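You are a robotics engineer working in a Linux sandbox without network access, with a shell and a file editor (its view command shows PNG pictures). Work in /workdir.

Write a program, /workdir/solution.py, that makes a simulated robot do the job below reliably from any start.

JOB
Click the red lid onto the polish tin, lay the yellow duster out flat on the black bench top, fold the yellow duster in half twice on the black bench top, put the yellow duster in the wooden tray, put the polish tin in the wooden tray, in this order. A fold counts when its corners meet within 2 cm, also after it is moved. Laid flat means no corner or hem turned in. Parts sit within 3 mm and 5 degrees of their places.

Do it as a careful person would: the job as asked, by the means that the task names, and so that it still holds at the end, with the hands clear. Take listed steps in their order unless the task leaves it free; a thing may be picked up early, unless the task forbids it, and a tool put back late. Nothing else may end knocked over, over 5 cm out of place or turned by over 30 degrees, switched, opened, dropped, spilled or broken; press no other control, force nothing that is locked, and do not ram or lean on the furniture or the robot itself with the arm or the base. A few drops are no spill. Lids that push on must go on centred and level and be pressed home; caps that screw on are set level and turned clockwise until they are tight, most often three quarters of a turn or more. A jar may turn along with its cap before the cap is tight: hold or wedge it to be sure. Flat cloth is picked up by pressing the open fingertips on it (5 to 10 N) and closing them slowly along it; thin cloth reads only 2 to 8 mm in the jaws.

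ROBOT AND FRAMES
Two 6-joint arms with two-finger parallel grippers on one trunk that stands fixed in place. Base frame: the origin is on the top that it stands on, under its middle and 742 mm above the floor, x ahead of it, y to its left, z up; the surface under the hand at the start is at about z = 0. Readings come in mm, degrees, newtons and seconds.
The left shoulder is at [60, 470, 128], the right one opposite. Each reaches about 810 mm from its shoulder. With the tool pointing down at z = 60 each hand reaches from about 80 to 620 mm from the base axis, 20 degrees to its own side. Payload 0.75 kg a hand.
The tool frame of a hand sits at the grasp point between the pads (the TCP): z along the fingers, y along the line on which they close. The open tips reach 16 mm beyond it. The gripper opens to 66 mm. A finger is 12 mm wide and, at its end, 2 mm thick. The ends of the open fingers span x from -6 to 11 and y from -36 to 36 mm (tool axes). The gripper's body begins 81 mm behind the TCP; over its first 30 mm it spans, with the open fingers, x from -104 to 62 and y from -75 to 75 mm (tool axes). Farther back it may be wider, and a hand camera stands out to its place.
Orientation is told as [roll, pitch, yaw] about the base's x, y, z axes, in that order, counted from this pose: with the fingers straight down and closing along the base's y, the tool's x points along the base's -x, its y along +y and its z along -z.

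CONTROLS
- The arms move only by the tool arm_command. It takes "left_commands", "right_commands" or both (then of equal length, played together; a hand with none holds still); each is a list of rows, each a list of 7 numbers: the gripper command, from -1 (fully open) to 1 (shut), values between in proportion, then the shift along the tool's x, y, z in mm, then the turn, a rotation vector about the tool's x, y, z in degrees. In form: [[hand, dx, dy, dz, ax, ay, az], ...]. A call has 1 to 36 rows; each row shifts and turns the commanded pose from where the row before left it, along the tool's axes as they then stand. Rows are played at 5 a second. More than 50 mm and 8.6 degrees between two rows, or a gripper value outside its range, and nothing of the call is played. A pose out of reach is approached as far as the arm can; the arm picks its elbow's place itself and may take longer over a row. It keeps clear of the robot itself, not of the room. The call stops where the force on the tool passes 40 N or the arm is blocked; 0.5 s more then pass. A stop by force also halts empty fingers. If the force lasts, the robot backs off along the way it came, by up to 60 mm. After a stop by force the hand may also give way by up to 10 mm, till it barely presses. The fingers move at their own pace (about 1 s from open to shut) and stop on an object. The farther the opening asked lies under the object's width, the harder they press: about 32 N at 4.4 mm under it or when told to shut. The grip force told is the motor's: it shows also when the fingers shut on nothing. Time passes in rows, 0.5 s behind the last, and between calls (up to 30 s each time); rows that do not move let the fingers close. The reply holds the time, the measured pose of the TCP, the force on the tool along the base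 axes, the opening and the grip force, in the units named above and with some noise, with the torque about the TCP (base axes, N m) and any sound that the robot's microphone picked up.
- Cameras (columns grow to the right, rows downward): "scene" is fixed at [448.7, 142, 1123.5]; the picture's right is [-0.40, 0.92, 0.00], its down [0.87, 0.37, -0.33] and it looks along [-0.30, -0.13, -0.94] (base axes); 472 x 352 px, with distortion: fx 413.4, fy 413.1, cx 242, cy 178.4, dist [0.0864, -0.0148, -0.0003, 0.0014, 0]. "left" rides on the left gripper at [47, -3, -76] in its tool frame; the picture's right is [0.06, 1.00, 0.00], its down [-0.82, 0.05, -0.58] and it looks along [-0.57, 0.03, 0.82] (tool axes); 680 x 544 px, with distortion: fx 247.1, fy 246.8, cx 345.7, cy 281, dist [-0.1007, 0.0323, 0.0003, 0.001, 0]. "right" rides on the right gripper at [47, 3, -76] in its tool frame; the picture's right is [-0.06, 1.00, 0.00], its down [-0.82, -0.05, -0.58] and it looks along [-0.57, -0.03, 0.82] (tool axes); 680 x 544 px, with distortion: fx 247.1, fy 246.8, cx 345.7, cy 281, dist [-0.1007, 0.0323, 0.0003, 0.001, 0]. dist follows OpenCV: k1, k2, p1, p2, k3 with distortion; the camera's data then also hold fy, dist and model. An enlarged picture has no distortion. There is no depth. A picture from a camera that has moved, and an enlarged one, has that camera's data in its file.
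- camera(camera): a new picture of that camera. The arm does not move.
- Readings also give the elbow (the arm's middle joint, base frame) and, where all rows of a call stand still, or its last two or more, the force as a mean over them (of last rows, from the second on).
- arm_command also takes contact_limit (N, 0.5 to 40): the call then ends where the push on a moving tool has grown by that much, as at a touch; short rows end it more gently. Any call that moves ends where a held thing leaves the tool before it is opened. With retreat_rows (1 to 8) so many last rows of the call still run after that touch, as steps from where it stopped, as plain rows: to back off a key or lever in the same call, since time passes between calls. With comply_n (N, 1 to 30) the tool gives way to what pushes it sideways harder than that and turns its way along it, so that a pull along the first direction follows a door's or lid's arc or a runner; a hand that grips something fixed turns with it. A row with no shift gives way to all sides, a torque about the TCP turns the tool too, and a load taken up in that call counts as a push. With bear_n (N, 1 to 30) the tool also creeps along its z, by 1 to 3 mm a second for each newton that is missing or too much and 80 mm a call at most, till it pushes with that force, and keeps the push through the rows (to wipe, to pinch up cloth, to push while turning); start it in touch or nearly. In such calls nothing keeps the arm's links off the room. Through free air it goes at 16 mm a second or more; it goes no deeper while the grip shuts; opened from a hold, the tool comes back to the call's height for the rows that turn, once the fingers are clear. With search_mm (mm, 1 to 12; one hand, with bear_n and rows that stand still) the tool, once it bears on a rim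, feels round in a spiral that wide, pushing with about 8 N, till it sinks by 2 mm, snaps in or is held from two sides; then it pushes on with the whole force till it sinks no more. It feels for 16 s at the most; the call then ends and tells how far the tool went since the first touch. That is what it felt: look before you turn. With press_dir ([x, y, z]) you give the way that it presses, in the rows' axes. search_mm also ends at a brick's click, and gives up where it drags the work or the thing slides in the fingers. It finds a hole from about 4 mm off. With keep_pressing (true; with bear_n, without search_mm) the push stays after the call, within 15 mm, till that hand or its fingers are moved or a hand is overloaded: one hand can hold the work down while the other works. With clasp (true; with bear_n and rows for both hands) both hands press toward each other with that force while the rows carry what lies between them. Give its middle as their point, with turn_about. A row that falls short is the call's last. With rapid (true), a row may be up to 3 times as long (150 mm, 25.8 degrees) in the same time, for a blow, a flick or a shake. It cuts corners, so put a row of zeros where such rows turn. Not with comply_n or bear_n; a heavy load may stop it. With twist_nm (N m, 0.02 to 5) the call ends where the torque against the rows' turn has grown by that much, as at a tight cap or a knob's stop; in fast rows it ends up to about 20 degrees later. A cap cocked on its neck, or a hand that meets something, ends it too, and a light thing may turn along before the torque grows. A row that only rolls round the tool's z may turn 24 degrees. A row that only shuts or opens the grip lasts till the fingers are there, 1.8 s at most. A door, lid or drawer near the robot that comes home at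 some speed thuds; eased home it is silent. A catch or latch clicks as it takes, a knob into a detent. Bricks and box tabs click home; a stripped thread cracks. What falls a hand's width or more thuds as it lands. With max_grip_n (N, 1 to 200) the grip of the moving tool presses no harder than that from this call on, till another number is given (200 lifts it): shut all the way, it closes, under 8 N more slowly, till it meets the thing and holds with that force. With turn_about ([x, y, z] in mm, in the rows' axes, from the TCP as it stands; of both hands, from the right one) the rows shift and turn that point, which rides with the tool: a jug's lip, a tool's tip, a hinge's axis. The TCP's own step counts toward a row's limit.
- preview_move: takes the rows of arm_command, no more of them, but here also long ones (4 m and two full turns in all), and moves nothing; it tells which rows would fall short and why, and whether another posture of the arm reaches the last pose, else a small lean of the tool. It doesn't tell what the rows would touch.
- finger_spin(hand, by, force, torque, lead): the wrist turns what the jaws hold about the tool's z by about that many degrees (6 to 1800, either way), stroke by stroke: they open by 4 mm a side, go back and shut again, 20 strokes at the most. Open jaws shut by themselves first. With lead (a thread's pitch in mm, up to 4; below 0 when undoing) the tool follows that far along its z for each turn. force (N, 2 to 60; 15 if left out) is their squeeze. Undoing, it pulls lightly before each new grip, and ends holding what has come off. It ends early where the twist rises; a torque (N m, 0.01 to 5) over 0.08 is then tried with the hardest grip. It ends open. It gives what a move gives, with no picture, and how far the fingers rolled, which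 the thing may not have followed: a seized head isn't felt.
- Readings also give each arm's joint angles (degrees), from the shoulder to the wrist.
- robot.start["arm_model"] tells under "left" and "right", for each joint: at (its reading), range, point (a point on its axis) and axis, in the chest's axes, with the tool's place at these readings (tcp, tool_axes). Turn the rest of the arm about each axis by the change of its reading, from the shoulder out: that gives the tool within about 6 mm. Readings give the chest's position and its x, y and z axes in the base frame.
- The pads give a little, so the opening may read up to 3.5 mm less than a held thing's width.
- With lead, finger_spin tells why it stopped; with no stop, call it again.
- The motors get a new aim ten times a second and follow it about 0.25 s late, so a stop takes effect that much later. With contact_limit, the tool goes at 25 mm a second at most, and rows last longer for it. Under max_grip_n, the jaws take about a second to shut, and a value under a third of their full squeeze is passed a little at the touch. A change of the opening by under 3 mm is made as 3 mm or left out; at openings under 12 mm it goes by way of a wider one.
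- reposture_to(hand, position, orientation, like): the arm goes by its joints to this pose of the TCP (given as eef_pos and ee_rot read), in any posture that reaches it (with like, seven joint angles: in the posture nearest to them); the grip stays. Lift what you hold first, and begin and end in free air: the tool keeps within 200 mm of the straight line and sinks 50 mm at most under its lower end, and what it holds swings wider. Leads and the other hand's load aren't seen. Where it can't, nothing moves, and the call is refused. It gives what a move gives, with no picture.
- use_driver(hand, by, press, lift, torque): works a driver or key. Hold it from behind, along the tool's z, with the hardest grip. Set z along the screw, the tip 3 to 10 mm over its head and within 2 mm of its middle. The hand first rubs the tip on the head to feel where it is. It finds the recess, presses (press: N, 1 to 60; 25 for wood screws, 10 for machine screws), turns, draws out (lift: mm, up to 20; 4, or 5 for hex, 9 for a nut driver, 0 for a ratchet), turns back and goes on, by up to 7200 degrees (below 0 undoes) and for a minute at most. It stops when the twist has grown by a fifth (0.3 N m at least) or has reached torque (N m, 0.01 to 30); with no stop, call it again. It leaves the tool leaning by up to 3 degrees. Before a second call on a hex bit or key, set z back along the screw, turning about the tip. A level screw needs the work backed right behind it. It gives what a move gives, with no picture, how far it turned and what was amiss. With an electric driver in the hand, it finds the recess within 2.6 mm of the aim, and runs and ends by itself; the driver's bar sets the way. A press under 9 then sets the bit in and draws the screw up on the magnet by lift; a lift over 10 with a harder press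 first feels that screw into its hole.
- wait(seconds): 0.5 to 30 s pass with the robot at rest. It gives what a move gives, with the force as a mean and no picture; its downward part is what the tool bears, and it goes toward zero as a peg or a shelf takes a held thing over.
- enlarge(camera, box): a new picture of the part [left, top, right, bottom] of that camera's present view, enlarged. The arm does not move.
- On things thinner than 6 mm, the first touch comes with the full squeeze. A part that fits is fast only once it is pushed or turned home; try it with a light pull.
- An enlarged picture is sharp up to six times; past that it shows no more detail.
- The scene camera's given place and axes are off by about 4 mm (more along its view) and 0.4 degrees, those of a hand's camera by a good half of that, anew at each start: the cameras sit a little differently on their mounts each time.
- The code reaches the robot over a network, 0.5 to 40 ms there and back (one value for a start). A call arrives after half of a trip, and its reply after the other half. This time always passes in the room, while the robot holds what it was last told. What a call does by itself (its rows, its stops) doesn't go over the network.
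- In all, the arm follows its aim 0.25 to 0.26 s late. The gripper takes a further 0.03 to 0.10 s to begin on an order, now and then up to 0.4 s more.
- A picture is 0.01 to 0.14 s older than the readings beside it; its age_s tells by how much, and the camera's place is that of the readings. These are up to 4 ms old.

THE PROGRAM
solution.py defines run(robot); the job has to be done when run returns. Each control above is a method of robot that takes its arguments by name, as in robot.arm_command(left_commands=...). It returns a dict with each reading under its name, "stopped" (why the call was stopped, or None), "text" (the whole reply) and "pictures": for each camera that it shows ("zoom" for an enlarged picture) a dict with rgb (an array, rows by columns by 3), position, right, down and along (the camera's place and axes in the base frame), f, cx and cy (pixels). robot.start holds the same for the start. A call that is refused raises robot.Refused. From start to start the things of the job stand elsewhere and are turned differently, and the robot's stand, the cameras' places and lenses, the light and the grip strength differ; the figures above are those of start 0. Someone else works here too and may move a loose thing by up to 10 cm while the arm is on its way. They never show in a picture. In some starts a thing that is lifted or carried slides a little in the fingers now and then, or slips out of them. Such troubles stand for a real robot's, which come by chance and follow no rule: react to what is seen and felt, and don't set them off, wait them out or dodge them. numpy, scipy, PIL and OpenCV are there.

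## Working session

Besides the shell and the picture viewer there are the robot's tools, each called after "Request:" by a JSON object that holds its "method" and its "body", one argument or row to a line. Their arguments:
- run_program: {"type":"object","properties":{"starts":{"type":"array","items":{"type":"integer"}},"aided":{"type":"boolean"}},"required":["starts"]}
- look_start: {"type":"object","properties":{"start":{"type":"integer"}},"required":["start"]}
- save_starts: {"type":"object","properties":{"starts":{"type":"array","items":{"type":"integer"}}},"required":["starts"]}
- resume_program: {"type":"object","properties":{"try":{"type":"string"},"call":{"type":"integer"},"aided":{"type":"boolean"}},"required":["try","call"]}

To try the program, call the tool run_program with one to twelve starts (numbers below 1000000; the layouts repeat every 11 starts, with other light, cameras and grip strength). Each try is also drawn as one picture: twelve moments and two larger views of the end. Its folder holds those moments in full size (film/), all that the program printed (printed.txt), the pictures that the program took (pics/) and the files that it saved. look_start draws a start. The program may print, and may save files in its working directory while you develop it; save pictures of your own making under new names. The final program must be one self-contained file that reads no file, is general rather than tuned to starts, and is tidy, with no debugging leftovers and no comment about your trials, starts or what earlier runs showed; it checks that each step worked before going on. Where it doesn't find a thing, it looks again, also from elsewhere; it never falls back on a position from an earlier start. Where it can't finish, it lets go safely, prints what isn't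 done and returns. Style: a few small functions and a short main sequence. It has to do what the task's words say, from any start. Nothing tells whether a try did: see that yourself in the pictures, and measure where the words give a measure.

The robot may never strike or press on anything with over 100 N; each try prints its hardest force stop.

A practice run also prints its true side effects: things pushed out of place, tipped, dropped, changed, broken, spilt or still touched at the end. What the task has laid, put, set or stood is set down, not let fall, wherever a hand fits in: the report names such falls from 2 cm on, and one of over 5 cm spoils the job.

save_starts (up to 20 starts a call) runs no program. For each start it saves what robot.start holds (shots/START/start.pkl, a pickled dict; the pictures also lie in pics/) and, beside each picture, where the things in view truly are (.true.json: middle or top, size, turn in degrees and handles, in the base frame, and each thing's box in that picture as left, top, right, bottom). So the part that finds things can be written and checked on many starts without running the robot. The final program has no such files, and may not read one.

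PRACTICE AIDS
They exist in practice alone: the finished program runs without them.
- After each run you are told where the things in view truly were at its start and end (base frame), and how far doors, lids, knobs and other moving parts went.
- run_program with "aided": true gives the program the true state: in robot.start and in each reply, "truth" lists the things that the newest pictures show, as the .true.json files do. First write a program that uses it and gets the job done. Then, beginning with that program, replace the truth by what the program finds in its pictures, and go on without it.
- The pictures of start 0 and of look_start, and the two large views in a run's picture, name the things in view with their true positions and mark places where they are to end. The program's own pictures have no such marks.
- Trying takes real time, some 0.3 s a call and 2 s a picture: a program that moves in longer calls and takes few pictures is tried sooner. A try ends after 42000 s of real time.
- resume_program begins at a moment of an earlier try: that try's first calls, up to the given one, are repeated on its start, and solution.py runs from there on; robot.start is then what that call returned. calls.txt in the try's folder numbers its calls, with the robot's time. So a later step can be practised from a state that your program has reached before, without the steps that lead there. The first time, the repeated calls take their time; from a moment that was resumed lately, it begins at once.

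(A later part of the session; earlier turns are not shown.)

```bash
cd /workdir && cat src/c_rig.py src/d_setup.py src/f_tin.py
```

```text
# ---------------------------------------------------------------- the robot

def row(a, b, opening):
    """The row of an arm command that leads from pose a to pose b."""
    return [round(float(v), 4) for v in (1 - 2 * opening / WIDEST, *a[1].T @ (b[0] - a[0]), *turn_between(a[1], b[1]))]


class Rig:
    """The two arms and three cameras, moved and read in true coordinates."""

    PLAY = vec(0.33, 0.46, 0.42, 0.15, 0.12, 0.25)  # how far friction keeps each joint behind its command

    def __init__(self, robot):
        self.robot, self.reading, self.calibration = robot, dict(robot.start), Calibration()
        self.command, self.heard = {hand: self.joints(hand) for hand in HANDS}, ""
        self.opening = {hand: WIDEST if self.width(hand) > 60 else 0.0 for hand in HANDS}
        self.scene = self.tagged("scene", robot.start["pictures"].get("scene") or robot.camera(camera="scene")["pictures"]["scene"])

    def read_pose(self, hand):
        rot = Rotation.from_euler("xyz", self.reading[hand + "_ee_rot"], degrees=True).as_matrix() @ FINGERS_DOWN
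        return vec(*self.reading[hand + "_eef_pos"]), rot

    def joints(self, hand):
        roll = self.reading[hand + "_joint angles"][4] * (-1 if hand == "left" else 1)
        return inverse(hand, *self.read_pose(hand), roll)

    def pose(self, hand):
        return self.calibration.true_pose(hand, self.joints(hand))

    def width(self, hand):
        return self.reading[hand + "_gripper_width"]

    def tagged(self, camera, picture):
        point, rot = (np.zeros(3), np.eye(3)) if camera == "scene" else self.read_pose(camera)
        mount = rot.T @ (picture["position"] - point), rot.T @ camera_axes(picture)
        joints = None if camera == "scene" else self.joints(camera)
        return self.calibration.correct({**picture, "camera": camera, "mount": mount, "joints": joints})

    def look(self, camera):
        reply = self.robot.camera(camera=camera)
        self.reading.update(reply)
        picture = self.tagged(camera, reply["pictures"][camera])
        if camera == "scene":
            self.scene = picture
        return picture

    def look_at(self, middle, half):
        """The scene camera's enlarged picture of a square of the bench."""
        scene = self.calibration.correct(self.scene)
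        pixels = project(scene, [middle + half * heading(angle) for angle in range(0, 360, 45)])
        size = vec(*scene["rgb"].shape[1::-1])
        low = np.clip(pixels.min(0), 0, size - 24)
        box = [int(v) for v in (*low, *np.clip(pixels.max(0), low + 24, size))]
        return self.tagged("scene", self.robot.enlarge(camera="scene", box=box)["pictures"]["zoom"])

    def play(self, tracks, rest=0, **options):
        """Send each hand along its track of (joint angles, opening), one entry a row. True if nothing stopped it."""
        rows, ends = {}, {}
        for hand, track in tracks.items():
            before, rows[hand] = self.joints(hand), []
            lag, pose = self.command[hand] - before, forward(hand, self.command[hand])
            for q, opening in track:
                lag, before = np.clip(lag + 5 * wrap(q - before), -self.PLAY, self.PLAY), q
                last, pose = pose, forward(hand, q + lag)
                rows[hand].append(row(last, pose, opening))
            rows[hand] += [row(pose, pose, track[-1][1])] * rest
            ends[hand], self.opening[hand] = before + lag, track[-1][1]
        finished = self.send(rows, **options)
        for hand in tracks:
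            lag = np.clip(wrap(ends[hand] - self.joints(hand)), -self.PLAY, self.PLAY)
            self.command[hand] = self.joints(hand) + lag * finished
        return finished

    def send(self, rows, **options):
        steps = np.concatenate(list(rows.values()))
        if norm(steps[:, 1:4]).max() > 49.5 or norm(steps[:, 4:]).max() > 8.5:
            options["rapid"] = True
        for first in range(0, len(next(iter(rows.values()))), 36):
            self.reading.update(self.robot.arm_command(**{hand + "_commands": r[first:first + 36] for hand, r in rows.items()}, **options))
            self.heard += " ".join(line for line in self.reading["text"].splitlines() if line.startswith("heard"))
            if self.reading["stopped"]:
                return False
        return True

    def move(self, paths, pace=45.0, ease=False, rest=0, **options):
        """Move hands together in straight lines through their poses, at `pace` mm a row. A third entry sets the opening."""
        now = {hand: (*self.pose(hand), self.opening[hand]) for hand in paths}
        tracks = {hand: [(self.joints(hand), None)] for hand in paths}
        for goals in zip(*paths.values()):
            goals = {hand: (*goal, now[hand][2])[:3] for hand, goal in zip(paths, goals)}
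            twist = {hand: turn_between(now[hand][1], goals[hand][1]) for hand in paths}
            length = max(max(norm(goals[hand][0] - now[hand][0]) / pace, norm(twist[hand]) / max(pace / 4, 6)) for hand in paths)
            shares = np.linspace(0, 1, int(np.ceil(length * (1.3 if ease else 1) + 1e-6)) + 1)[1:]
            for share in shares - np.sin(2 * np.pi * shares) / 10 if ease else shares:
                for hand, (point, rot, _) in now.items():
                    pose = point + share * (goals[hand][0] - point), rot @ turn(share * twist[hand])
                    tracks[hand].append((self.calibration.joints_for(hand, *pose, tracks[hand][-1][0][3]), goals[hand][2]))
            now = goals
        return self.play({hand: track[1:] for hand, track in tracks.items()}, rest, **options)

    def swing(self, goals, pace=70.0, rest=0):
        """Move hands together to their poses by turning each joint evenly, for long ways through free air."""
        starts = {hand: self.joints(hand) for hand in goals}
        ends = {hand: self.calibration.joints_for(hand, *goal[:2]) for hand, goal in goals.items()}
        length = 1.0
        for hand in goals:
            poses = [forward(hand, q) for q in np.linspace(starts[hand], ends[hand], 9)]
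            for (a, rot_a), (b, rot_b) in zip(poses, poses[1:]):
                length = max(length, 8 * norm(b - a) / pace, 32 * norm(turn_between(rot_a, rot_b)) / pace)
        shares = np.linspace(0, 1, int(np.ceil(length)) + 2)[1:]
        shares -= np.sin(2 * np.pi * shares) / 16
        return self.play({hand: [(starts[hand] + share * (ends[hand] - starts[hand]), (*goal, self.opening[hand])[2]) for share in shares]
                          for hand, goal in goals.items()}, rest)

    def settle(self, goals, within=2.0, tries=3):
        """Correct the hands' poses till they are within so many mm of their goals. True if they are."""
        for left in range(tries, -1, -1):
            off = {hand: [goal] for hand, goal in goals.items() if norm(self.pose(hand)[0] - goal[0]) > within}
            if not off or not left:
                return not off
            self.move(off)

    def nudge(self, paths, **options):
        """Move hands by the steps between their poses, one a row: for hands that press on something and lag their command."""
        rows = {}
        for hand, path in paths.items():
            read = [forward(hand, self.calibration.joints_for(hand, *pose[:2], self.joints(hand)[3])) for pose in path]
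            openings = [(*pose, self.opening[hand])[2] for pose in path[1:]]
            rows[hand], self.opening[hand] = [row(*step) for step in zip(read, read[1:], openings)], openings[-1]
        self.send(rows, **options)
        self.command.update({hand: self.joints(hand) for hand in paths})

    def grip(self, hands, opening, rows=1, **options):
        """Set the fingers' opening and stand still for so many rows."""
        self.opening.update({hand: opening for hand in hands})
        self.send({hand: [[1 - 2 * opening / WIDEST] + [0] * 6] * rows for hand in hands}, **options)

    def lift(self, hands, way=24):
        """Take hands that have been pressing straight up."""
        self.nudge({hand: [raised(self.pose(hand), z) for z in np.linspace(0, way, 4)] for hand in hands})


# ---------------------------------------------------------------- getting ready

def side(hand):
    return 1 if hand == "left" else -1


def parked(hand):
    return vec(280, 490 * side(hand), 220), aim(0), WIDEST


def rise(rig, height=130.0):
    """Bring hands that are low straight up."""
    low = {hand: [(at(point, height), rot)] for hand in HANDS for point, rot in [rig.pose(hand)] if point[2] < height - 30}
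    for hand, [(point, rot)] in low.items():
        if not reachable(hand, point, rot):
            low[hand] = [(point - 50 * heading(outward(hand, point)), rot)]
    if low:
        rig.move(low)


def park(rig, rest=0):
    rise(rig)
    away = {hand: parked(hand) for hand in HANDS if norm(rig.pose(hand)[0] - parked(hand)[0]) > 20 or rig.opening[hand] < WIDEST}
    if away:
        rig.swing(away, rest=rest)


def tour(rig):
    """Pictures of the free part of the bench, from many postures and with all cameras."""
    s = side(rig.near)
    stops = {rig.near: [(300, 320, 230, 0, 0, 0), (260, 220, 150, -70, 0, 0), (290, 80, 150, -60, 0, 0), (260, 60, 280, 0, 25, 0),
                        (210, 130, 160, 0, 45, 0), (230, 170, 170, 30, 35, 70), (240, 200, 150, 70, 0, 0), (280, 260, 200, 20, -20, 20)],
             rig.far: [(270, -60, 250, 0, 10, 0), (260, 0, 150, -60, 0, 0), (250, 20, 170, -20, 35, -50), (250, 130, 150, 0, 40, 0),
                       (250, 60, 280, 20, 35, 0), (250, 20, 150, 60, 10, 0), (290, -20, 190, 30, 30, 50)]}
    pictures = [rig.look_at(vec(x, y * s, 0), 130) for x, y in ((250, 30), (250, 250), (120, 150))]
    for hand in stops:
        for x, y, z, yaw, tilt, toward in stops[hand]:
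            point = vec(x, y * s, z)
            rig.swing({hand: (point, aim(outward(hand, point) - s * yaw, tilt, outward(hand, point) - s * toward))}, rest=2)
            pictures.append(rig.look(hand))
        rig.swing({hand: parked(hand)})
    return pictures


def calibrate(rig):
    pictures = []
    for _ in range(2):
        pictures += tour(rig)
        rig.calibration, shared = fit_calibration(pictures, vec(220, 130 * side(rig.near)))
        if min(shared.values()) > 100:
            return
    raise Trouble("the cameras do not agree on where the bench is")


def get_ready(rig):
    """The duster is worked on beside the tray: the hand on that side is the near one, the hand on the tray's side the far one."""
    park(rig, rest=2)
    tray, _ = search(rig, find_tray, "tray")
    rig.near, rig.far = HANDS if tray[1] < 0 else HANDS[::-1]
    park(rig)
    calibrate(rig)


# ---------------------------------------------------------------- the tin

def facing(hand, point):
    return aim(outward(hand, point))


def sight(rig, hand, thing, place=None):
    """Hover over a round thing till the hand's camera has it right below. The middle of its top."""
    for _ in range(6):
        if place is None:
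            park(rig)
            place = search(rig, lambda picture: find_round(picture, thing), thing.name)[0]
        hover = at(place, thing.top + 60), facing(hand, place), WIDEST
        if norm(rig.pose(hand)[0] - hover[0]) > 90 or norm((rig.pose(hand)[0] - place)[:2]) > 20:
            rise(rig)
            rig.swing({hand: (at(place, 130), *hover[1:])})
        rig.move({hand: [hover]}, pace=25, ease=True, rest=2)
        found = find_round(rig.look(hand), thing, 0.1, 0.6)
        if found and norm(found[0] - place) < 15:
            return found[0]
        place = found and found[0]
    raise Trouble(f"the {thing.name} cannot be made out from above")


def holds_round(rig, hand):
    return 50 < rig.width(hand) < 61


def take(rig, hand, thing, height, place=None):
    """Close the fingers round a thing, their tips at this height. The middle of its top."""
    for _ in range(4):
        place = sight(rig, hand, thing, place)
        above, down = [tipped(at(place, z), facing(hand, place)) for z in (thing.top + 8, height)]
        rig.move({hand: [above]}, pace=20, ease=True)
        rig.settle({hand: above}, 1.5, 5)
        rig.move({hand: [down]}, pace=8)
        if rig.settle({hand: down}, 2.5, 2):
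            rig.grip([hand], 0)
            if holds_round(rig, hand):
                return place
            rig.grip([hand], WIDEST)
    raise Trouble(f"the {thing.name} cannot be grasped")


def carry(rig, hand, goal):
    """Lift what the hand holds to the height of a pose, and take it over there. True if it is still held."""
    point, rot = rig.pose(hand)
    rig.move({hand: [(at(point, goal[0][2]), rot)]}, pace=15)
    if holds_round(rig, hand):
        rig.move({hand: [goal]}, pace=30, rest=2)
    return holds_round(rig, hand)


def set_down(rig, hand, spot, height):
    """Carry what the hand holds with the fingertips at `height`, lower them to a spot and let go."""
    if carry(rig, hand, tipped(at(spot, height), aim(0))):
        rig.move({hand: [tipped(spot, aim(0))]}, pace=8, ease=True)
        rig.grip([hand], WIDEST)


def lid_in_hand(rig, hand, picture, held):
    """The middle of the held lid's top in the tool's axes, starting from a guess."""
    point, rot = rig.pose(hand)
    top = (point + rot @ held)[2]
    found = find_round(picture, LID._replace(low=top - 11.5, top=top), least=0.5)
    if found is None:
        return held
    return rot.T @ (picture["position"] + (found[0] - picture["position"]) * HELD_LID_RADIUS / found[1] - point)


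def seat_lid(rig, hand, tin, held):
    """Lower the held lid onto the tin. True if it went over the neck rather than landing on the rim."""
    rot = facing(hand, tin)
    high, over, entering, down = [(at(tin, top) - rot @ held, rot) for top in (64, 53, 46.5, 41.5)]
    rig.move({hand: [high, over]}, pace=18)
    rig.settle({hand: over}, 0.9, 8)
    rig.move({hand: [entering]}, pace=3)
    rig.move({hand: [down]}, pace=3)
    return holds_round(rig, hand) and rig.pose(hand)[0][2] < down[0][2] + 2.1


def lay_lid_aside(rig, hand, tin):
    """Put the held lid on the bench beside the tin."""
    set_down(rig, hand, at(tin + 110 * unit(at(vec(260, 300 * side(hand), 0) - tin, 0)), 2), 55)


def put_lid_on(rig, hand, miss):
    """Take the lid and set it on the tin; where that fails, try again so far off the middle. True if it sits there."""
    tin = sight(rig, hand, TIN)
    lid = take(rig, hand, LID, 3.0)
    point, rot = rig.pose(hand)
    held = rot.T @ (lid - point) * vec(1, 0, 1)
    offsets = [0 * miss, miss, -miss]
    for _ in range(6):
        if not offsets or not carry(rig, hand, tipped(at(tin + 56 * heading(outward(hand, tin)), 62), facing(hand, tin))):
            break
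        picture = rig.look(hand)
        found = find_round(picture, TIN)
        expected, tin = tin, (found or search(rig, lambda view: find_round(view, TIN), TIN.name))[0]
        if found and norm(tin - expected) < 8 and seat_lid(rig, hand, tin + offsets.pop(0), lid_in_hand(rig, hand, picture, held)):
            rig.grip([hand], WIDEST)
            return True
    if holds_round(rig, hand):
        lay_lid_aside(rig, hand, tin)
    return False


def clicked(rig):
    return "snap" in rig.heard or "click" in rig.heard


def press_lid(rig, hand):
    """Press on the middle of the lid with the shut fingers, unless it sits askew. True if it clicked."""
    lid = sight(rig, hand, CLOSED_TIN, at(rig.pose(hand)[0], CLOSED_TIN.top))
    over = *tipped(lid + 6 * Z, facing(hand, lid)), 0.0
    rig.move({hand: [(*raised(over, 15), 0.0)]}, pace=10, rest=2)
    rig.settle({hand: over}, 2)
    for force in (5, 14, 22, 30):
        rig.grip([hand], 0, 5, bear_n=force)
        if clicked(rig) or fingertips(rig.pose(hand))[2] > lid[2] + 5.5:
            break
    rig.lift([hand], 60)
    return clicked(rig)


def close_tin(rig):
    hand, rig.heard = rig.near, ""
    for attempt in range(6):
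        if put_lid_on(rig, hand, 1.6 * heading(67 * attempt)):
            if press_lid(rig, hand) or press_lid(rig, hand):
                return
            lay_lid_aside(rig, hand, take(rig, hand, LOOSE_LID, 35.0, at(rig.pose(hand)[0], LOOSE_LID.top)))
    raise Trouble("the lid has not clicked")


def find_tin(rig):
    park(rig)
    return search(rig, lambda picture: find_round(picture, CLOSED_TIN), CLOSED_TIN.name)[0]


def move_tin(rig, hand, place, goal, lift):
    """Stand the closed tin at a goal, lifting it by so much on the way."""
    take(rig, hand, CLOSED_TIN, 16.0, place)
    set_down(rig, hand, goal + 15 * Z, 16 + lift)


def clear_bench(rig):
    """Stand the tin out of the duster's way."""
    for _ in range(5):
        tin = find_tin(rig)
        if tin[1] * side(rig.near) > 490:
            return
        move_tin(rig, rig.near, tin, vec(280, 540 * side(rig.near), 0), 12)
    raise Trouble("the tin is still in the duster's way")
```

```bash
cd /workdir && cat dev/devlib.py dev/full.py dev/e28.py dev/o17.py dev/e27.py dev/cached.py; tail -40 runs/049_start208/printed.txt
```

```text
import pickle, time, os, json, glob
np.set_printoptions(precision=1, suppress=True, linewidth=200)
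T0 = time.time(); N = [0]
def log(*a):
    with open('log.txt', 'a') as f: print(*a, file=f)
def start_no(): return int(os.getcwd().split('start')[-1].split('_')[0])
def run_no(): return int(os.getcwd().split('/')[-1][:3]) if 'runs' in os.getcwd() else 0
def now(rig): return f"t={rig.reading['time_s']:.0f}"
def truth(rig, name):
    return ([x for x in rig.reading.get('truth', []) if x['name'] == name and ('centre' in x or 'bench' in name)] + [None])[0]
def true_corners(rig):
    d = truth(rig, 'yellow duster'); return None if d is None else np.array(d['own_corners'])
def dust(rig, tag=''):
    d = truth(rig, 'yellow duster')
    if d is None: return log('   duster', tag)
    C = np.array(d['own_corners']); D = norm(C[:, None] - C); pairs = min(max(D[0, 1], D[2, 3]), max(D[0, 3], D[1, 2]))
    log('   duster', tag, np.int32(C).tolist(), 'open', d['lies_open'], 'top', d['top_z'], f'pairs {pairs:.0f} all {D.max():.0f} xy {norm(C[:, None, :2] - C[:, :2]).max():.0f}')
def show(rig, tag, hands=HANDS):
    for h in hands:
        p, R = rig.pose(h)
        log(f"   {tag} {now(rig)} {h} tip={fingertips((p, R))} z={np.round(R[:,2],2).tolist()} F={rig.reading[h+'_ft_force']} w={rig.width(h)} q={rig.joints(h)} {rig.reading['stopped'] or ''}")
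def keep(name, pic):
    pickle.dump(pic, open(f'k_{name}.pkl', 'wb')); cv2.imwrite(f'k_{name}.png', pic['rgb'][..., ::-1]); return pic
def hooked(name, owner=None):
    def wrapper(f):
        if owner: old = getattr(owner, name); setattr(owner, name, lambda *a, **k: f(old, *a, **k))
        else: old = globals()[name]; globals()[name] = lambda *a, **k: f(old, *a, **k)
    return wrapper
def told(name):
    @hooked(name)
    def _(old, rig, *a, **k):
        log(f'> {name} {now(rig)}', *[x if not isinstance(x, np.ndarray) or x.size < 4 else '.' for x in a if not isinstance(x, (dict, list, Tray))]); out = old(rig, *a, **k)
        if isinstance(out, (bool, np.bool_)): log(f'< {name} {out}')
        return out
@hooked('look_at', Rig)
def _(old, rig, *a): rig.last = old(rig, *a); return rig.last
@hooked('send', Rig)
def _(old, rig, rows, **k):
    ok = old(rig, rows, **k)
    if not ok: log('   STOP', now(rig), rig.reading['stopped'], {h: (fingertips(rig.pose(h)), rig.reading[h + '_ft_force']) for h in rows})
    return ok
@hooked('survey')
def _(old, rig, *a):
    points = old(rig, *a); N[0] += 1; keep(f'{N[0]:02d}lie', rig.last); q = corners(points)
    if 'truth' in rig.reading: rig.look('scene')
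    dust(rig, f"LIE {N[0]} {now(rig)} cover={cover(points):.3f} sides={sides(q)} frame={sides(frame(points))[:2]}")
    pickle.dump((points, truth(rig, 'yellow duster'), rig.calibration.values), open(f't_{N[0]:02d}lie.pkl', 'wb')); return points
@hooked('pinch_up')
def _(old, rig, poses, pinch, *a):
    out = old(rig, poses, pinch, *a)
    log(f'   pinch {now(rig)} {tuple(pinch)} {out}', *[f"{h} at {fingertips(p)[:2]} closing {bearing(p[1][:, 1]):.0f} lean {np.degrees(np.arccos(-p[1][2, 2])):.0f} w={rig.width(h)}" for h, p in poses.items()]); return out
@hooked('calibrate')
def _(old, rig):
    old(rig); pickle.dump((None, rig.calibration.values), open('cal.pkl', 'wb'))
def begin(robot):
    rig = Rig(robot); rig.near, rig.far = HANDS if start_no() % 11 == 7 else HANDS[::-1]; calibrate(rig); return rig
CAP = 1e9
for name in 'put_lid_on press_lid move_tin fetch draw_out fold_once fold_again slide hoist square_up put_in_tray tug bring_over'.split(): told(name)
@hooked('survey')
def _(old, rig, *a):
    if not a and rig.reading['time_s'] > CAP: raise Trouble('time is up')
    return old(rig, *a)
@hooked('plan_sheet')
def _(old, rig, points, edge, drape, *a):
    out = old(rig, points, edge, drape, *a)
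    if out: log(f"> sheet {'-x' if drape.drag == 70 else '+x' if drape.drag < 50 else '*x'} twist {drape.twist:.0f} length {edge.length:.0f} worth {edge.worth:.2f}")
    return out
@hooked('undisturbed')
def _(old, rig):
    out = old(rig)
    if not out: log('   DISTURBED', now(rig))
    return out
@hooked('locate_tray')
def _(old, rig):
    t = old(rig); log('   tray', t.middle, round(bearing(t.length)), (truth(rig, 'wooden tray') or {}).get('centre')); return t
@hooked('find_tin')
def _(old, rig):
    t = old(rig); log('   tin', now(rig), t, (truth(rig, 'polish tin lid') or {}).get('centre')); return t
@hooked('follow')
def _(old, rig, paths, pace, rest=0):
    old(rig, paths, pace, rest)
    if rest and norm(np.subtract(*[p[-1][0] for p in paths.values()])) < 400: keep(f'{N[0]:02d}hang', rig.look(rig.near)); dust(rig, f'hang w={[rig.width(h) for h in HANDS]}')
@hooked('press_and_shut')
def _(old, rig, draws, pinch):
    old(rig, draws, pinch)
    if pinch.thickness: log('   shut', now(rig), pinch.opening, {h: rig.width(h) for h in draws})
@hooked('nudge', Rig)
def _(old, rig, paths, **k):
    old(rig, paths, **k)
    if k == {'bear_n': 5}: log('   slid, off by', *[rig.pose(h)[0] - p[-1][0] for h, p in paths.items()])
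PATIENCE = 800.0
def leniency(rig): return 12
@hooked('put_in_tray')
def _(old, rig, points):
    global SQUEEZE
    out = old(rig, points)
    if out:
        points = survey(rig, 10); SQUEEZE = 34.0; square_up(rig, points, locate_tray(rig)); survey(rig, 10)
    return out
import sys,re,glob
run=sys.argv[1]
for d in sorted(glob.glob(f'runs/{run}_start*'),key=lambda d:int(d.split('start')[1])):
    out=[]
    for l in open(d+'/log.txt'):
        if m:=re.search(r'LIE (\d+) t=(\d+) cover=([\d.]+).*?(pairs (\d+) all (\d+) xy (\d+))?$',l):
            c=float(m[3]); out.append(f'{m[1]}:{c*100:.0f}'+(f'({m[5]},{m[6]},{m[7]})' if out and any(k in ' '.join(out[-3:]) for k in ('FOLD','HOIST','JOG')) else ''))
        elif m:=re.search(r'> sheet (..) twist (-?\d+)',l): out.append(m[1][0]+('' if abs(int(m[2]))<45 else 't'))
        elif m:=re.search(r'pinch t=\d+ \(.*?\) False',l): out.append('MISS')
        elif m:=re.search(r'^> (fetch|draw_out|fold_once|fold_again|slide|hoist|square_up|tug|bring_over)',l): out.append({'fetch':'F','draw_out':'D','fold_once':'FOLD1','fold_again':'FOLD2','slide':'','hoist':'HOIST','square_up':'JOG','tug':'tug','bring_over':'OVER'}[m[1]])
        elif m:=re.search(r'shut t=\d+ (\d+) (.*)',l): out.append('<'+' '.join(a[0]+b for a,b in re.findall(r"(left|right)': ([\d.]+)",m[2]))+'>')
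        elif 'DISTURBED' in l: out.append('DIST')
        elif 'STOP' in l and 'row 3 (' not in l: out.append('[blk]' if 'blocked' in l else '[left]' if 'left the' in l else '[force]')
    print(d.split('start')[1],'|',' '.join(out),'\n')
CAP = 1e9
def carry(rig, hand, points, out, end, way, bite, bow, drag=15):
    pinch, length = Pinch(bite + 16, 9), SIDE / 2 - bite
    held = crossings(points, frame(points).mean(0), out)[1] - bite * out
    twist, touch, run = wrap(bearing(way) - bearing(out)), end - (SIDE / 2 + drag) * way, length + drag
    stops = [(held + pinch.opening / 2 * out + 3 * Z, 0, 6), (held + 45 * Z, 0, 0), (held - 25 * out + 110 * Z, 0, 0), (held - 50 * out + (length + 50) * Z, 0, 0)]
    stops += [(touch + ahead * way + z * Z, twist, share * bow) for ahead, z, share in
              ((0, length + 50, 1), (0, length + 15, 1), (20, length - 10, 1), (20 + 0.35 * length, 0.8 * length, 1), (0.78 * run, 0.45 * length, 0.6), (run - 10, 28, 0.2), (run, 11, 0),
               (run + 14, 14, 0), (run + 14, 80, 0))]
    poses = first(poses for lean in range(0, 48, 3) for yaw in yaws_for(hand, (held + end) / 2, bearing(out) + twist / 2)
                  for poses in [[reaching(hand, place, yaw - twist / 2 + t, (toward - twist / 2 + t,), (lean,), None, tilt * np.cross(Z, turn(t * Z) @ out)) for place, t, tilt in stops] for toward in (yaw, yaw + 180)] if all(poses))
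    log('carry lean', np.degrees(np.arccos(-poses[1][1][2, 2])), 'bite', bite, 'bow', bow, 'out', out, 'end', end)
    def pic(tag):
        keep(f'{N[0]:02d}{tag}', rig.look_at(at(rig.pose(hand)[0], 0), 170)); dust(rig, tag)
    hover(rig, {hand: raised(poses[0], 6)}, pinch.opening, 1.5)
    if undisturbed(rig) and pinch_up(rig, {hand: poses[0]}, pinch, frame(points).mean(0)):
        pic('up'); rig.move({hand: poses[1:6]}, pace=22, rest=3); pic('hang'); keep(f'{N[0]:02d}hangn', rig.look(rig.near if hand == rig.far else rig.far))
        rig.move({hand: poses[6:-2]}, pace=18); pic('down')
        rig.move({hand: [(*pose, 38) for pose in poses[-2:]]}, pace=8)
    else:
        let_go(rig, [hand])
def run(robot):
    rig = begin(robot); s = side(rig.near)
    points = survey(rig); fold_once(rig, points); points = survey(rig, 6); fold_again(rig, points); points = survey(rig, 6)
    if cover(points) > 0.36: return
    for bite, bow in ((30, 0), (30, -35)):
        carry(rig, rig.near, points, side_toward(points, -X), vec(170, 75 * s, 0), -X, bite, bow); points = survey(rig, 6)
    tray = locate_tray(rig)
    carry(rig, rig.far, points, side_toward(points, -X), at(tray.middle + (153 - 40 - 157) * tray.length, FLOOR), -tray.length, 22, -18); points = survey(rig, 10)
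    tray = locate_tray(rig); diag = tray.length - tray.across
    start = at(frame(points).mean(0) - 25 * diag, FLOOR)
    gap = INNER - np.array([((points - tray.middle) @ w).max() for w in (tray.length, -tray.across)]); log('gap', gap)
    steer(rig, rig.far, start, start + (gap[0] + 18) * tray.length - (gap[1] + 18) * tray.across, 0); survey(rig, 10); locate_tray(rig)
@hooked('calibrate')
def _(old, rig):
    f = [x for x in sorted(glob.glob(f'/workdir/runs/*_start{start_no()}/cal.pkl')) if int(x.split('/')[3][:3]) >= 7]
    if f: rig.calibration = Calibration(pickle.load(open(f[-1], 'rb'))[1])
    else: old(rig); pickle.dump((None, rig.calibration.values), open('cal.pkl', 'wb'))
Stopped, as the time for laying the duster out is up: the duster is not folded and in the tray; the tin is not in the tray
```

```bash
cd /workdir && ls runs/049_start208 runs/049_start200 | head -100; cat dev/mont.py
```

```text
runs/049_start200:
cal.pkl
calls.txt
film
film.png
k_01lie.pkl
k_01lie.png
k_02lie.pkl
k_02lie.png
k_03hang.pkl
k_03hang.png
k_03lie.pkl
k_03lie.png
k_04hang.pkl
k_04hang.png
k_04lie.pkl
k_04lie.png
k_05hang.pkl
k_05hang.png
k_05lie.pkl
k_05lie.png
k_06lie.pkl
k_06lie.png
k_07hang.pkl
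k_07hang.png
k_07lie.pkl
k_07lie.png
k_08lie.pkl
k_08lie.png
k_09hang.pkl
k_09hang.png
k_09lie.pkl
k_09lie.png
k_10hang.pkl
k_10hang.png
k_10lie.pkl
k_10lie.png
k_11lie.pkl
k_11lie.png
k_12lie.pkl
k_12lie.png
k_13lie.pkl
k_13lie.png
k_14lie.pkl
k_14lie.png
k_15lie.pkl
k_15lie.png
k_16hang.pkl
k_16hang.png
k_16lie.pkl
k_16lie.png
k_17hang.pkl
k_17hang.png
k_17lie.pkl
k_17lie.png
k_18hang.pkl
k_18hang.png
k_18lie.pkl
k_18lie.png
k_19lie.pkl
k_19lie.png
k_20hang.pkl
k_20hang.png
k_20lie.pkl
k_20lie.png
k_21lie.pkl
k_21lie.png
k_22hang.pkl
k_22hang.png
k_22lie.pkl
k_22lie.png
k_23lie.pkl
k_23lie.png
k_24hang.pkl
k_24hang.png
k_24lie.pkl
k_24lie.png
k_25hang.pkl
k_25hang.png
k_25lie.pkl
k_25lie.png
k_26lie.pkl
k_26lie.png
k_27lie.pkl
k_27lie.png
k_28lie.pkl
k_28lie.png
log.txt
pics
printed.txt
solution.py
t_01lie.pkl
t_02lie.pkl
t_03lie.pkl
t_04lie.pkl
t_05lie.pkl
t_06lie.pkl
t_07lie.pkl
t_08lie.pkl
t_09lie.pkl
import sys, cv2, numpy as np
def mont(files, out, cols=3, w=600, label=True):
    ims=[]
    for f in files:
        im=cv2.imread(f) if isinstance(f,str) else f
        s=w/im.shape[1]; im=cv2.resize(im,None,fx=s,fy=s,interpolation=cv2.INTER_CUBIC if s>1 else cv2.INTER_AREA)[:, :w]
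        if im.shape[1]<w: im=cv2.copyMakeBorder(im,0,0,0,w-im.shape[1],0)
        if label and isinstance(f,str): cv2.putText(im,f.split('/')[-1][:-4],(4,16),0,0.5,(0,255,0),1)
        ims.append(im)
    rows=[]
    for a in range(0,len(ims),cols):
        r=ims[a:a+cols]; h=max(i.shape[0] for i in r)
        r=[cv2.copyMakeBorder(i,0,h-i.shape[0],0,0,0) for i in r]
        r+= [np.zeros((h,w,3),np.uint8)]*(cols-len(r))
        rows.append(np.hstack(r))
    cv2.imwrite(out,np.vstack(rows))
if __name__=='__main__':
    mont(sys.argv[4:],sys.argv[1],int(sys.argv[2]),int(sys.argv[3]))
```

```bash
cd /workdir && python3 dev/mont.py /tmp/m.png 4 420 runs/049_start200/k_1{0,1,2}lie.png runs/049_start200/k_10hang.png runs/049_start208/k_{09,10,11}lie.png runs/049_start208/k_09hang.png runs/049_start210/k_1{0,1,2}lie.png runs/049_start210/k_10hang.png; grep -A30 "fold_once" runs/049_start200/log.txt | head -60
```

```text
> fold_once t=312 .
   pinch t=331 (47, 10, 0, 0) True left at [228.8  -7.8] closing -1 lean 0 w=2.5 right at [ 221.  -306.8] closing 179 lean 0 w=2.5
   duster hang w=[2.5, 2.5] [[386, -224, 24], [81, -255, 33], [70, -276, 36], [382, -233, 21]] open 0.11 top 183.0 pairs 24 all 320 xy 320
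< fold_once True
   duster LIE 10 t=346 cover=0.502 sides=[315.4 153.  314.  146.8] frame=[319.9 158.2] [[394, -157, 1], [78, -166, 1], [76, -176, 2], [394, -164, 1]] open 0.51 top 16.0 pairs 10 all 319 xy 319
> fold_again t=346 .
   shut t=364 46 {'left': 3.5, 'right': 3.8}
   pinch t=365 (46, 21, 28, 2.95) True left at [229.1 -35.5] closing 2 lean 30 w=3.2 right at [ 233.3 -150.7] closing -178 lean 30 w=3.8
   duster hang w=[3.2, 3.8] [[518, -144, 18], [515, -144, 22], [502, -154, 22], [524, -148, 24]] open 0.07 top 178.0 pairs 16 all 23 xy 23
< fold_again True
   duster LIE 11 t=380 cover=0.253 sides=[156.9 152.3 153.1 158.4] frame=[162.3 160.5] [[331, -141, 3], [328, -138, 2], [323, -149, 1], [330, -144, 5]] open 0.26 top 21.0 pairs 9 all 12 xy 12
> put_in_tray t=380 .
   tray [206. 214.   0.] -4 [203.0, 213.0, 14.0]
> hoist t=380 left [255.1 -66.5   0. ]
   pinch t=397 (46, 9, 0, 0) True left at [185.3 -67. ] closing -3 lean 13 w=9.0
   duster LIE 12 t=412 cover=0.187 sides=[124.2 157.8 112.8 109.6] frame=[147.6 176.7] [[288, 132, 7], [314, 147, 7], [313, 154, 11], [324, 177, 14]] open 0.2 top 67.0 pairs 30 all 58 xy 58
< put_in_tray False
   duster LIE 13 t=412 cover=0.189 sides=[126.6 158.5 115.  108.3] frame=[148.  177.4] [[288, 132, 7], [314, 147, 7], [313, 154, 11], [324, 177, 14]] open 0.2 top 67.0 pairs 30 all 58 xy 58
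> bring_over t=412 .
   pinch t=426 (56, 12, 0, 0) True left at [286.4 238.3] closing 44 lean 0 w=5.0
   duster LIE 14 t=441 cover=0.167 sides=[119.7 121.5 117.2 147.5] frame=[166.8 170.4] [[282, -278, 1], [328, -213, 1], [197, -234, 4], [283, -239, 7]] open 0.2 top 60.0 pairs 86 all 133 xy 133
> draw_out t=441 . [0. 0. 0.] Pinch(opening=48, force=11, slant=0, thickness=0)
   pinch t=459 (48, 11, 0, 0) True right at [ 310.2 -215.9] closing 87 lean 0 w=3.8
   duster LIE 15 t=474 cover=0.294 sides=[159.3 147.1 112.9 246.1] frame=[157.3 266. ] [[355, -369, 1], [376, -399, 22], [278, -155, 14], [319, -414, 11]] open 0.32 top 67.0 pairs 262 all 263 xy 263
> draw_out t=474 . [ 360. -410.    0.] Pinch(opening=48, force=11, slant=0, thickness=0)
   pinch t=492 (48, 11, 0, 0) True right at [ 283.8 -191.5] closing 94 lean 0 w=2.2
   duster LIE 16 t=507 cover=0.399 sides=[ 35.2 342.6  49.8 357.6] frame=[184.7 374.8] [[245, -53, 10], [175, -295, 10], [354, -368, 28], [215, -204, 2]] open 0.42 top 37.0 pairs 194 all 334 xy 333
> sheet -x twist 21 length 210 worth 0.31
   pinch t=531 (48, 11, 0, 0) True left at [256.5 -96.6] closing -21 lean 20 w=2.2 right at [ 194.4 -240.8] closing -156 lean 40 w=3.0
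   duster hang w=[2.0, 3.0] [[475, -32, 277], [467, -243, 291], [494, -294, 120], [498, -36, 49]] open 0.13 top 322.0 pairs 229 all 320 xy 263
   duster LIE 17 t=547 cover=0.747 sides=[284.9 263.3 195.9 278.7] frame=[298.5 279.4] [[96, -24, 7], [132, -240, 3], [320, -278, 1], [383, -6, 1]] open 0.76 top 31.0 pairs 279 all 343 xy 343
> sheet -x twist 86 length 282 worth 2.21
   pinch t=563 (48, 11, 0, 0) True left at [359.7 -37.5] closing 49 lean 2 w=2.8 right at [128.3 -33.9] closing -176 lean 0 w=2.8
   duster hang w=[2.8, 2.5] [[474, -277, 318], [470, -300, 97], [493, -68, 46], [476, -84, 284]] open 0.14 top 349.0 pairs 239 all 344 xy 233
--
> fold_once t=746 .
   pinch t=767 (47, 10, 0, 0) True left at [229.2 -28.4] closing -1 lean 0 w=2.5 right at [ 221.7 -325.5] closing 179 lean 0 w=2.5
   duster hang w=[2.5, 2.5] [[75, -252, 31], [92, -273, 53], [386, -233, 21], [380, -232, 26]] open 0.11 top 181.0 pairs 35 all 312 xy 312
< fold_once True
   duster LIE 25 t=782 cover=0.498 sides=[318.6 149.9 312.3 153. ] frame=[321.  158.1] [[77, -171, 1], [99, -155, 17], [393, -168, 1], [390, -157, 1]] open 0.51 top 17.0 pairs 32 all 316 xy 316
> fold_again t=782 .
   shut t=799 46 {'left': 2.0, 'right': 3.2}
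   shut t=809 51 {'left': 3.2}
   pinch t=810 (46, 21, 28, 2.95) True left at [233.2 -36. ] closing 0 lean 30 w=3.2 right at [ 234.1 -149.1] closing -180 lean 30 w=3.2
   duster hang w=[3.0, 3.2] [[505, -151, 18], [491, -135, 40], [538, -144, 26], [537, -138, 22]] open 0.1 top 177.0 pairs 31 all 50 xy 48
< fold_again True
   duster LIE 26 t=824 cover=0.249 sides=[137.7 143.5 152.2 162.9] frame=[158.6 167.6] [[337, -144, 4], [323, -148, 1], [333, -135, 7], [336, -130, 3]] open 0.26 top 24.0 pairs 15 all 22 xy 22
> put_in_tray t=824 .
   tray [206. 214.   0.] -4 [203.0, 213.0, 14.0]
> hoist t=824 left [256.1 -68.5   0. ]
   pinch t=841 (46, 9, 0, 0) True left at [186.4 -76.4] closing 3 lean 13 w=2.0
   duster LIE 27 t=856 cover=0.180 sides=[100.6  90.2 159.9 134.8] frame=[159.4 159.1] [[293, 120, 9], [293, 170, 23], [327, 168, 20], [296, 124, 11]] open 0.19 top 64.0 pairs 34 all 60 xy 59
< put_in_tray False
   duster LIE 28 t=856 cover=0.182 sides=[101.1  89.3 162.1 136.4] frame=[159.7 160.5] [[293, 120, 9], [293, 170, 23], [327, 168, 20], [296, 124, 11]] open 0.19 top 64.0 pairs 34 all 60 xy 59
```

View /tmp/m.png

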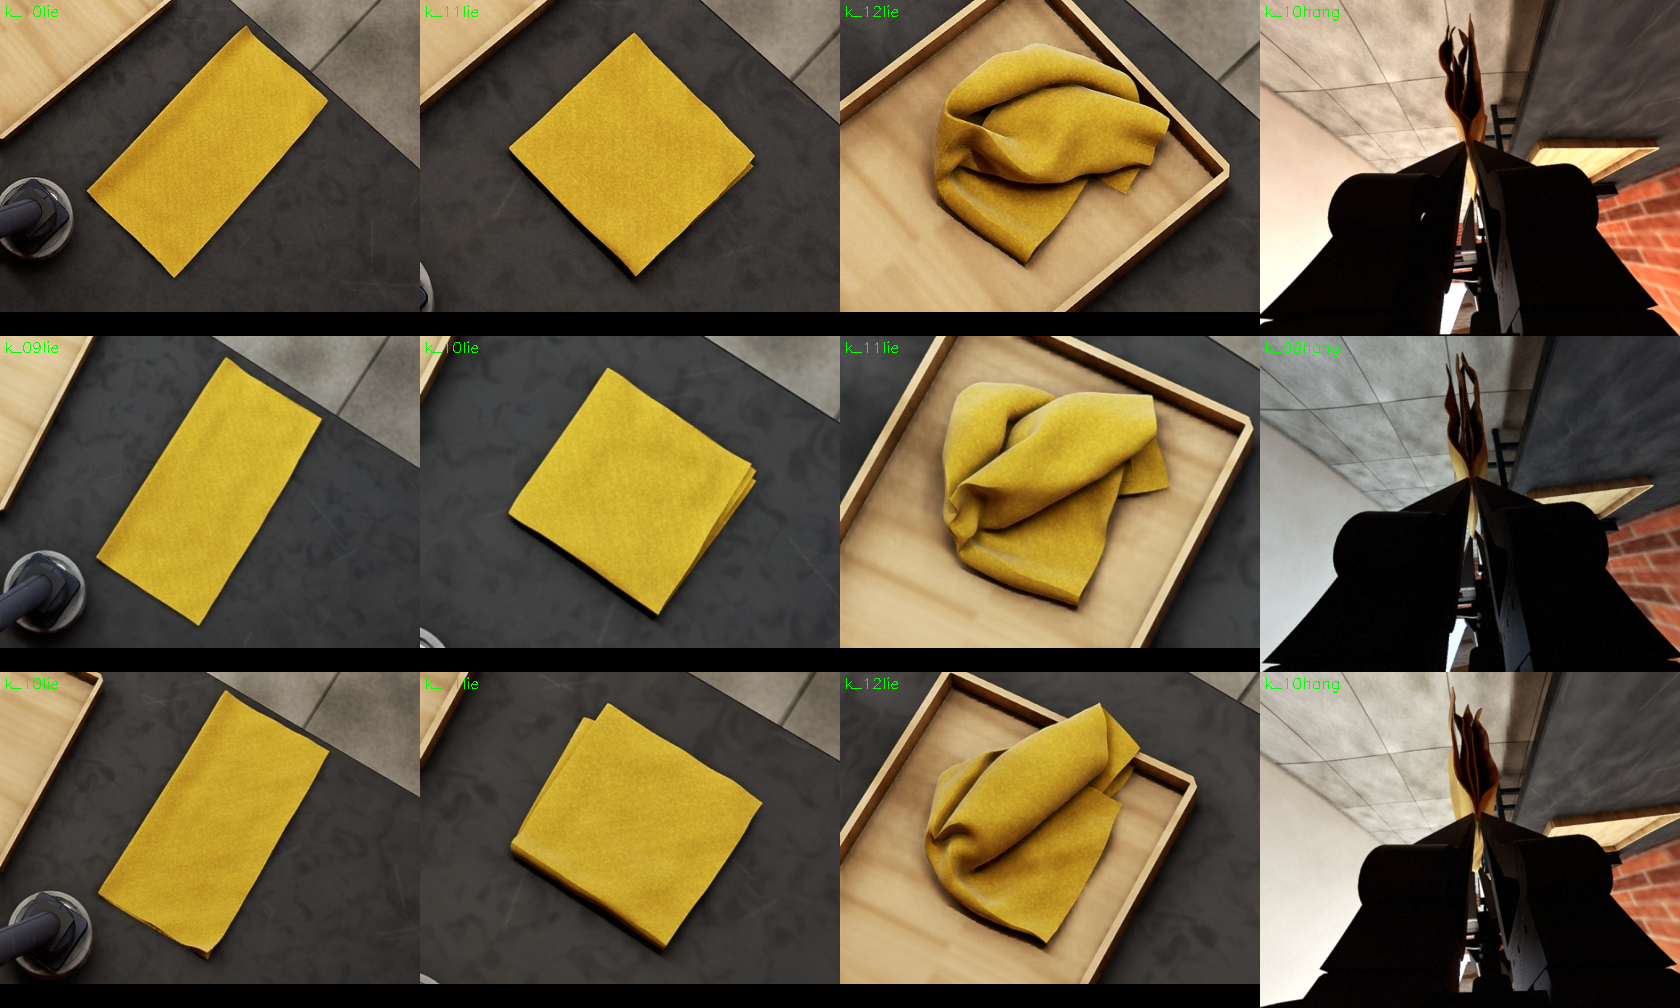

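```bash
cd /workdir && cat src/a_geometry.py | sed -n 1,241p; grep -h "   tray" runs/049_start2*/log.txt runs/044_start1*/log.txt | awk '{print $0}' | sed 's/.*\] \(-\?[0-9]*\) \[/\1 [/' | sort | uniq -c | sort -k3 | head -50
```

```text
"""Close the polish tin, lay the duster out, fold it twice and put both in the tray.

Lengths are in mm, angles in degrees and places in the base frame, with the bench top at z = 0.
A pose is a pair (point, rotation matrix) of a hand's tool.
"""
from collections import namedtuple
from itertools import count, permutations

import cv2
import numpy as np
from scipy.ndimage import gaussian_filter1d, maximum_filter1d
from scipy.optimize import least_squares
from scipy.spatial.transform import Rotation

HANDS = ("left", "right")
SHOULDER = {"left": np.array([60.0, 470, 128]), "right": np.array([60.0, -470, 128])}
UPPER_ARM, FOREARM, TOOL = np.array([60.0, 0, 300]), np.array([0.0, 0, 300]), 200.0
JOINT_LOW, JOINT_HIGH = (-165, -95, 36, -165, -95, -160), (165, 66, 168, 165, 118, 160)
X, Y, Z = np.eye(3)
FINGERS_DOWN = np.diag([-1.0, 1, -1])
FLANGE = np.array([[0.0, 0, 1], [0, 1, 0], [-1, 0, 0]])
TIP = 16.0  # the fingertips reach this far beyond the tool point
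WIDEST = 66.0
BODY = np.array([(x, y, z) for x in (-104, -62, -20, 20, 62) for y in (-75, -38, 0, 38, 75) for z in (-81, -130)], float)


class Trouble(Exception):
    """A step cannot be finished."""


# ---------------------------------------------------------------- geometry

def vec(*values):
    return np.array(values, float)


def norm(v):
    return np.linalg.norm(v, axis=-1)


def unit(v):
    return v / norm(v)[..., None]


def at(point, z):
    """The point's place on the bench, at height z."""
    return vec(point[0], point[1], z)


def turn(rotation_vector):
    return cv2.Rodrigues(np.radians(np.asarray(rotation_vector, float)))[0]


def turn_between(a, b):
    """Rotation vector from orientation a to b, in the axes of a."""
    return Rotation.from_matrix(a.T @ b).as_rotvec(degrees=True)


def bearing(v):
    return np.degrees(np.arctan2(v[1], v[0]))


def heading(angle):
    return turn(angle * Z) @ X


def wrap(angle):
    return (angle + 180) % 360 - 180


def aim(yaw, tilt=0.0, toward=None):
    """Fingers down with the camera looking along `yaw`, then leaned to point `toward` a bearing."""
    toward = yaw if toward is None else toward
    return turn(-tilt * heading(toward + 90)) @ turn(yaw * Z) @ FINGERS_DOWN


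def outward(hand, point):
    return bearing(at(point, 0) - SHOULDER[hand])


def other(hand):
    return "left" if hand == "right" else "right"


def forward(hand, q):
    """Tool pose for the six joint angles."""
    waist = turn(q[0] * Z)
    fore = waist @ turn((q[1] + q[2]) * Y)
    wrist = SHOULDER[hand] + waist @ turn(q[1] * Y) @ UPPER_ARM + fore @ FOREARM
    rot = fore @ turn(-90 * Y) @ turn(q[3] * X) @ turn(q[4] * Y) @ turn(q[5] * X) @ FLANGE
    return wrist + TOOL * rot[:, 2], rot


def inverse(hand, point, rot, roll=0.0):
    """Joint angles for a tool pose, in the wrist posture whose forearm roll is nearest to `roll`."""
    wrist = point - TOOL * rot[:, 2] - SHOULDER[hand]
    reach, upper, lower = norm(wrist[:2]), norm(UPPER_ARM), norm(FOREARM)
    spread = (upper ** 2 + wrist @ wrist - lower ** 2) / (2 * upper * norm(wrist))
    lean = np.arctan2(reach, wrist[2]) - np.arccos(np.clip(spread, -1, 1))
    fore = np.degrees(np.arctan2(reach - upper * np.sin(lean), wrist[2] - upper * np.cos(lean)))
    shoulder = np.degrees(lean - np.arctan2(UPPER_ARM[0], UPPER_ARM[2]))
    w = (turn(bearing(wrist) * Z) @ turn((fore - 90) * Y)).T @ rot @ FLANGE.T
    a, c = np.degrees(np.arctan2(w[1, 0], -w[2, 0])), np.degrees(np.arctan2(w[0, 1], w[0, 2]))
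    b = np.degrees(np.arccos(np.clip(w[0, 0], -1, 1)))
    if abs(wrap(a - roll)) > 90:
        a, b, c = wrap(a + 180), -b, wrap(c + 180)
    return vec(bearing(wrist), shoulder, fore - shoulder, a, b, c)


def reachable(hand, point, rot):
    q = inverse(hand, point, rot)
    return bool(np.all(q > JOINT_LOW) and np.all(q < JOINT_HIGH))


def fingertips(pose):
    return pose[0] + TIP * pose[1][:, 2]


def tipped(tip, rot):
    return tip - TIP * rot[:, 2], rot


def touching(spot, rot):
    """The pose in which the lowest part of the fingertips is at a spot."""
    lean = at(rot[:, 2], 0)
    return tipped(spot + 18 * lean + 12 * norm(lean) * Z, rot)


def backed(pose, way):
    return pose[0] - way * pose[1][:, 2], pose[1]


def raised(pose, way):
    return pose[0] + way * Z, pose[1]


def has_room(point, rot, fence=None):
    """Whether the gripper's body is clear of the leaning trunk, and in front of a plane (point, normal) if one is given."""
    body = point + BODY @ rot.T
    clear = norm(body[:, :2] + np.outer(0.24 * (body[:, 2] - 50), X[:2])).min() > 42
    return clear and (fence is None or ((body - fence[0]) @ fence[1]).min() > 5)


def reaching(hand, spot, yaw, towards=(), leans=range(0, 80, 4), fence=None, tilt=np.zeros(3)):
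    """The pose that touches a spot, leaned toward one of the bearings no more than the arm needs; None if there is none."""
    for lean in leans:
        for toward in (towards or [outward(hand, spot)])[:None if lean else 1]:
            pose = touching(spot, turn(tilt) @ aim(yaw, lean, toward))
            if has_room(*pose, fence) and reachable(hand, *pose):
                return pose
    return None


# ---------------------------------------------------------------- pictures

def lens(picture):
    matrix = np.array([[picture["f"], 0, picture["cx"]], [0, picture.get("fy", picture["f"]), picture["cy"]], [0, 0, 1]])
    return matrix, np.asarray(picture.get("dist", np.zeros(5)), float)


def camera_axes(picture):
    return np.column_stack([picture["right"], picture["down"], picture["along"]])


def placed(picture, position, axes):
    return {**picture, "position": position, "right": axes[:, 0], "down": axes[:, 1], "along": axes[:, 2]}


def project(picture, points):
    """Pixels of points; those beside or behind the camera fall far outside the picture."""
    local = (np.reshape(points, (-1, 3)) - picture["position"]) @ camera_axes(picture)
    matrix, (k1, k2, p1, p2, k3) = lens(picture)
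    ahead = local[:, 2] > 0.4 * norm(local)
    x, y = (local[:, :2] / np.where(ahead, local[:, 2], 1)[:, None]).T
    r2 = x * x + y * y
    k = 1 + r2 * (k1 + r2 * (k2 + r2 * k3))
    bent = np.column_stack([x * k + 2 * p1 * x * y + p2 * (r2 + 2 * x * x), y * k + p1 * (r2 + 2 * y * y) + 2 * p2 * x * y])
    return np.where(ahead[:, None], bent * matrix.diagonal()[:2] + matrix[:2, 2], -1e4)


def rays(picture, pixels):
    pixels = np.reshape(pixels, (-1, 1, 2)).astype(float)
    flat = cv2.undistortPointsIter(pixels, *lens(picture), None, None, (3, 40, 1e-6))[:, 0]
    return unit(np.column_stack([flat, np.ones(len(flat))]) @ camera_axes(picture).T)


def on_level(picture, pixels, z=0.0):
    """Where the pixels' rays meet the level plane at height z."""
    ways = rays(picture, pixels)
    return picture["position"] + ways * ((z - picture["position"][2]) / np.minimum(ways[:, 2:], -1e-3))


class Map:
    """A square grid on the bench, into which pictures are drawn as seen from straight above."""

    def __init__(self, middle, half, step):
        self.origin, self.step = np.asarray(middle[:2]) - half, step
        self.size = int(2 * half / step)
        self.places = self.place(np.stack(np.meshgrid(range(self.size), range(self.size)), -1))

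    def place(self, cells, z=0.0):
        flat = self.origin + np.asarray(cells, float) * self.step
        return np.concatenate([flat, np.full_like(flat[..., :1], z)], -1)

    def cell(self, points):
        return (np.asarray(points)[..., :2] - self.origin) / self.step

    def draw(self, picture, *layers, z=0.0):
        pixels = project(picture, self.places + z * Z).reshape(self.size, self.size, 2).astype(np.float32)
        return [cv2.remap(layer, pixels, None, cv2.INTER_LINEAR) for layer in layers]


def blur(image, sigma):
    return cv2.GaussianBlur(np.asarray(image, np.float32), (0, 0), sigma)


def disc(radius):
    return cv2.getStructuringElement(cv2.MORPH_ELLIPSE, (2 * int(radius) + 1,) * 2)


def patches(mask, least=1):
    """The connected parts of a mask with at least so many pixels, the largest first."""
    total, labels, stats, _ = cv2.connectedComponentsWithStats(mask.astype(np.uint8))
    return [labels == i for i in sorted(range(1, total), key=lambda i: -stats[i, 4]) if stats[i, 4] >= least]


def outline(mask):
    contours = cv2.findContours(mask.astype(np.uint8), cv2.RETR_EXTERNAL, cv2.CHAIN_APPROX_NONE)[0]
    return max(contours, key=len)[:, 0].astype(float)


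def past_fingers(picture):
    """Mask of the pixels that the open fingers leave free; all of them for the scene camera."""
    height, width = picture["rgb"].shape[:2]
    if picture["camera"] == "scene":
        return np.ones((height, width), np.uint8)
    rim = [(-1.8, -1.6), (1.8, -1.6), (1.8, -0.12), (1.1, -0.1), (0.3, -0.31), (0.24, -0.08), (0.55, 0.82), (0.68, 1.3),
           (-0.68, 1.3), (-0.57, 0.82), (-0.24, -0.08), (-0.29, -0.31), (-1.15, -0.14), (-1.8, -0.15)]
    matrix = lens(picture)[0]
    return cv2.fillPoly(np.zeros((height, width), np.uint8), [np.int32(rim * matrix.diagonal()[:2] + matrix[:2, 2])], 1)

     10 4 [132.0, 213.0, 14.0]
      1 6 [145.0, 232.0, 14.0]
      7 18 [188.0, 237.0, 14.0]
      1 8 [189.0, 247.0, 14.0]
      2 -4 [203.0, 213.0, 14.0]
      7 14 [206.0, 222.0, 14.0]
     10 6 [218.0, 224.0, 14.0]
      3 0 [73.0, 220.0, 14.0]
      7 2 [73.0, 220.0, 14.0]
      3 4 [78.0, 219.0, 14.0]
     11 6 [78.0, 219.0, 14.0]
```

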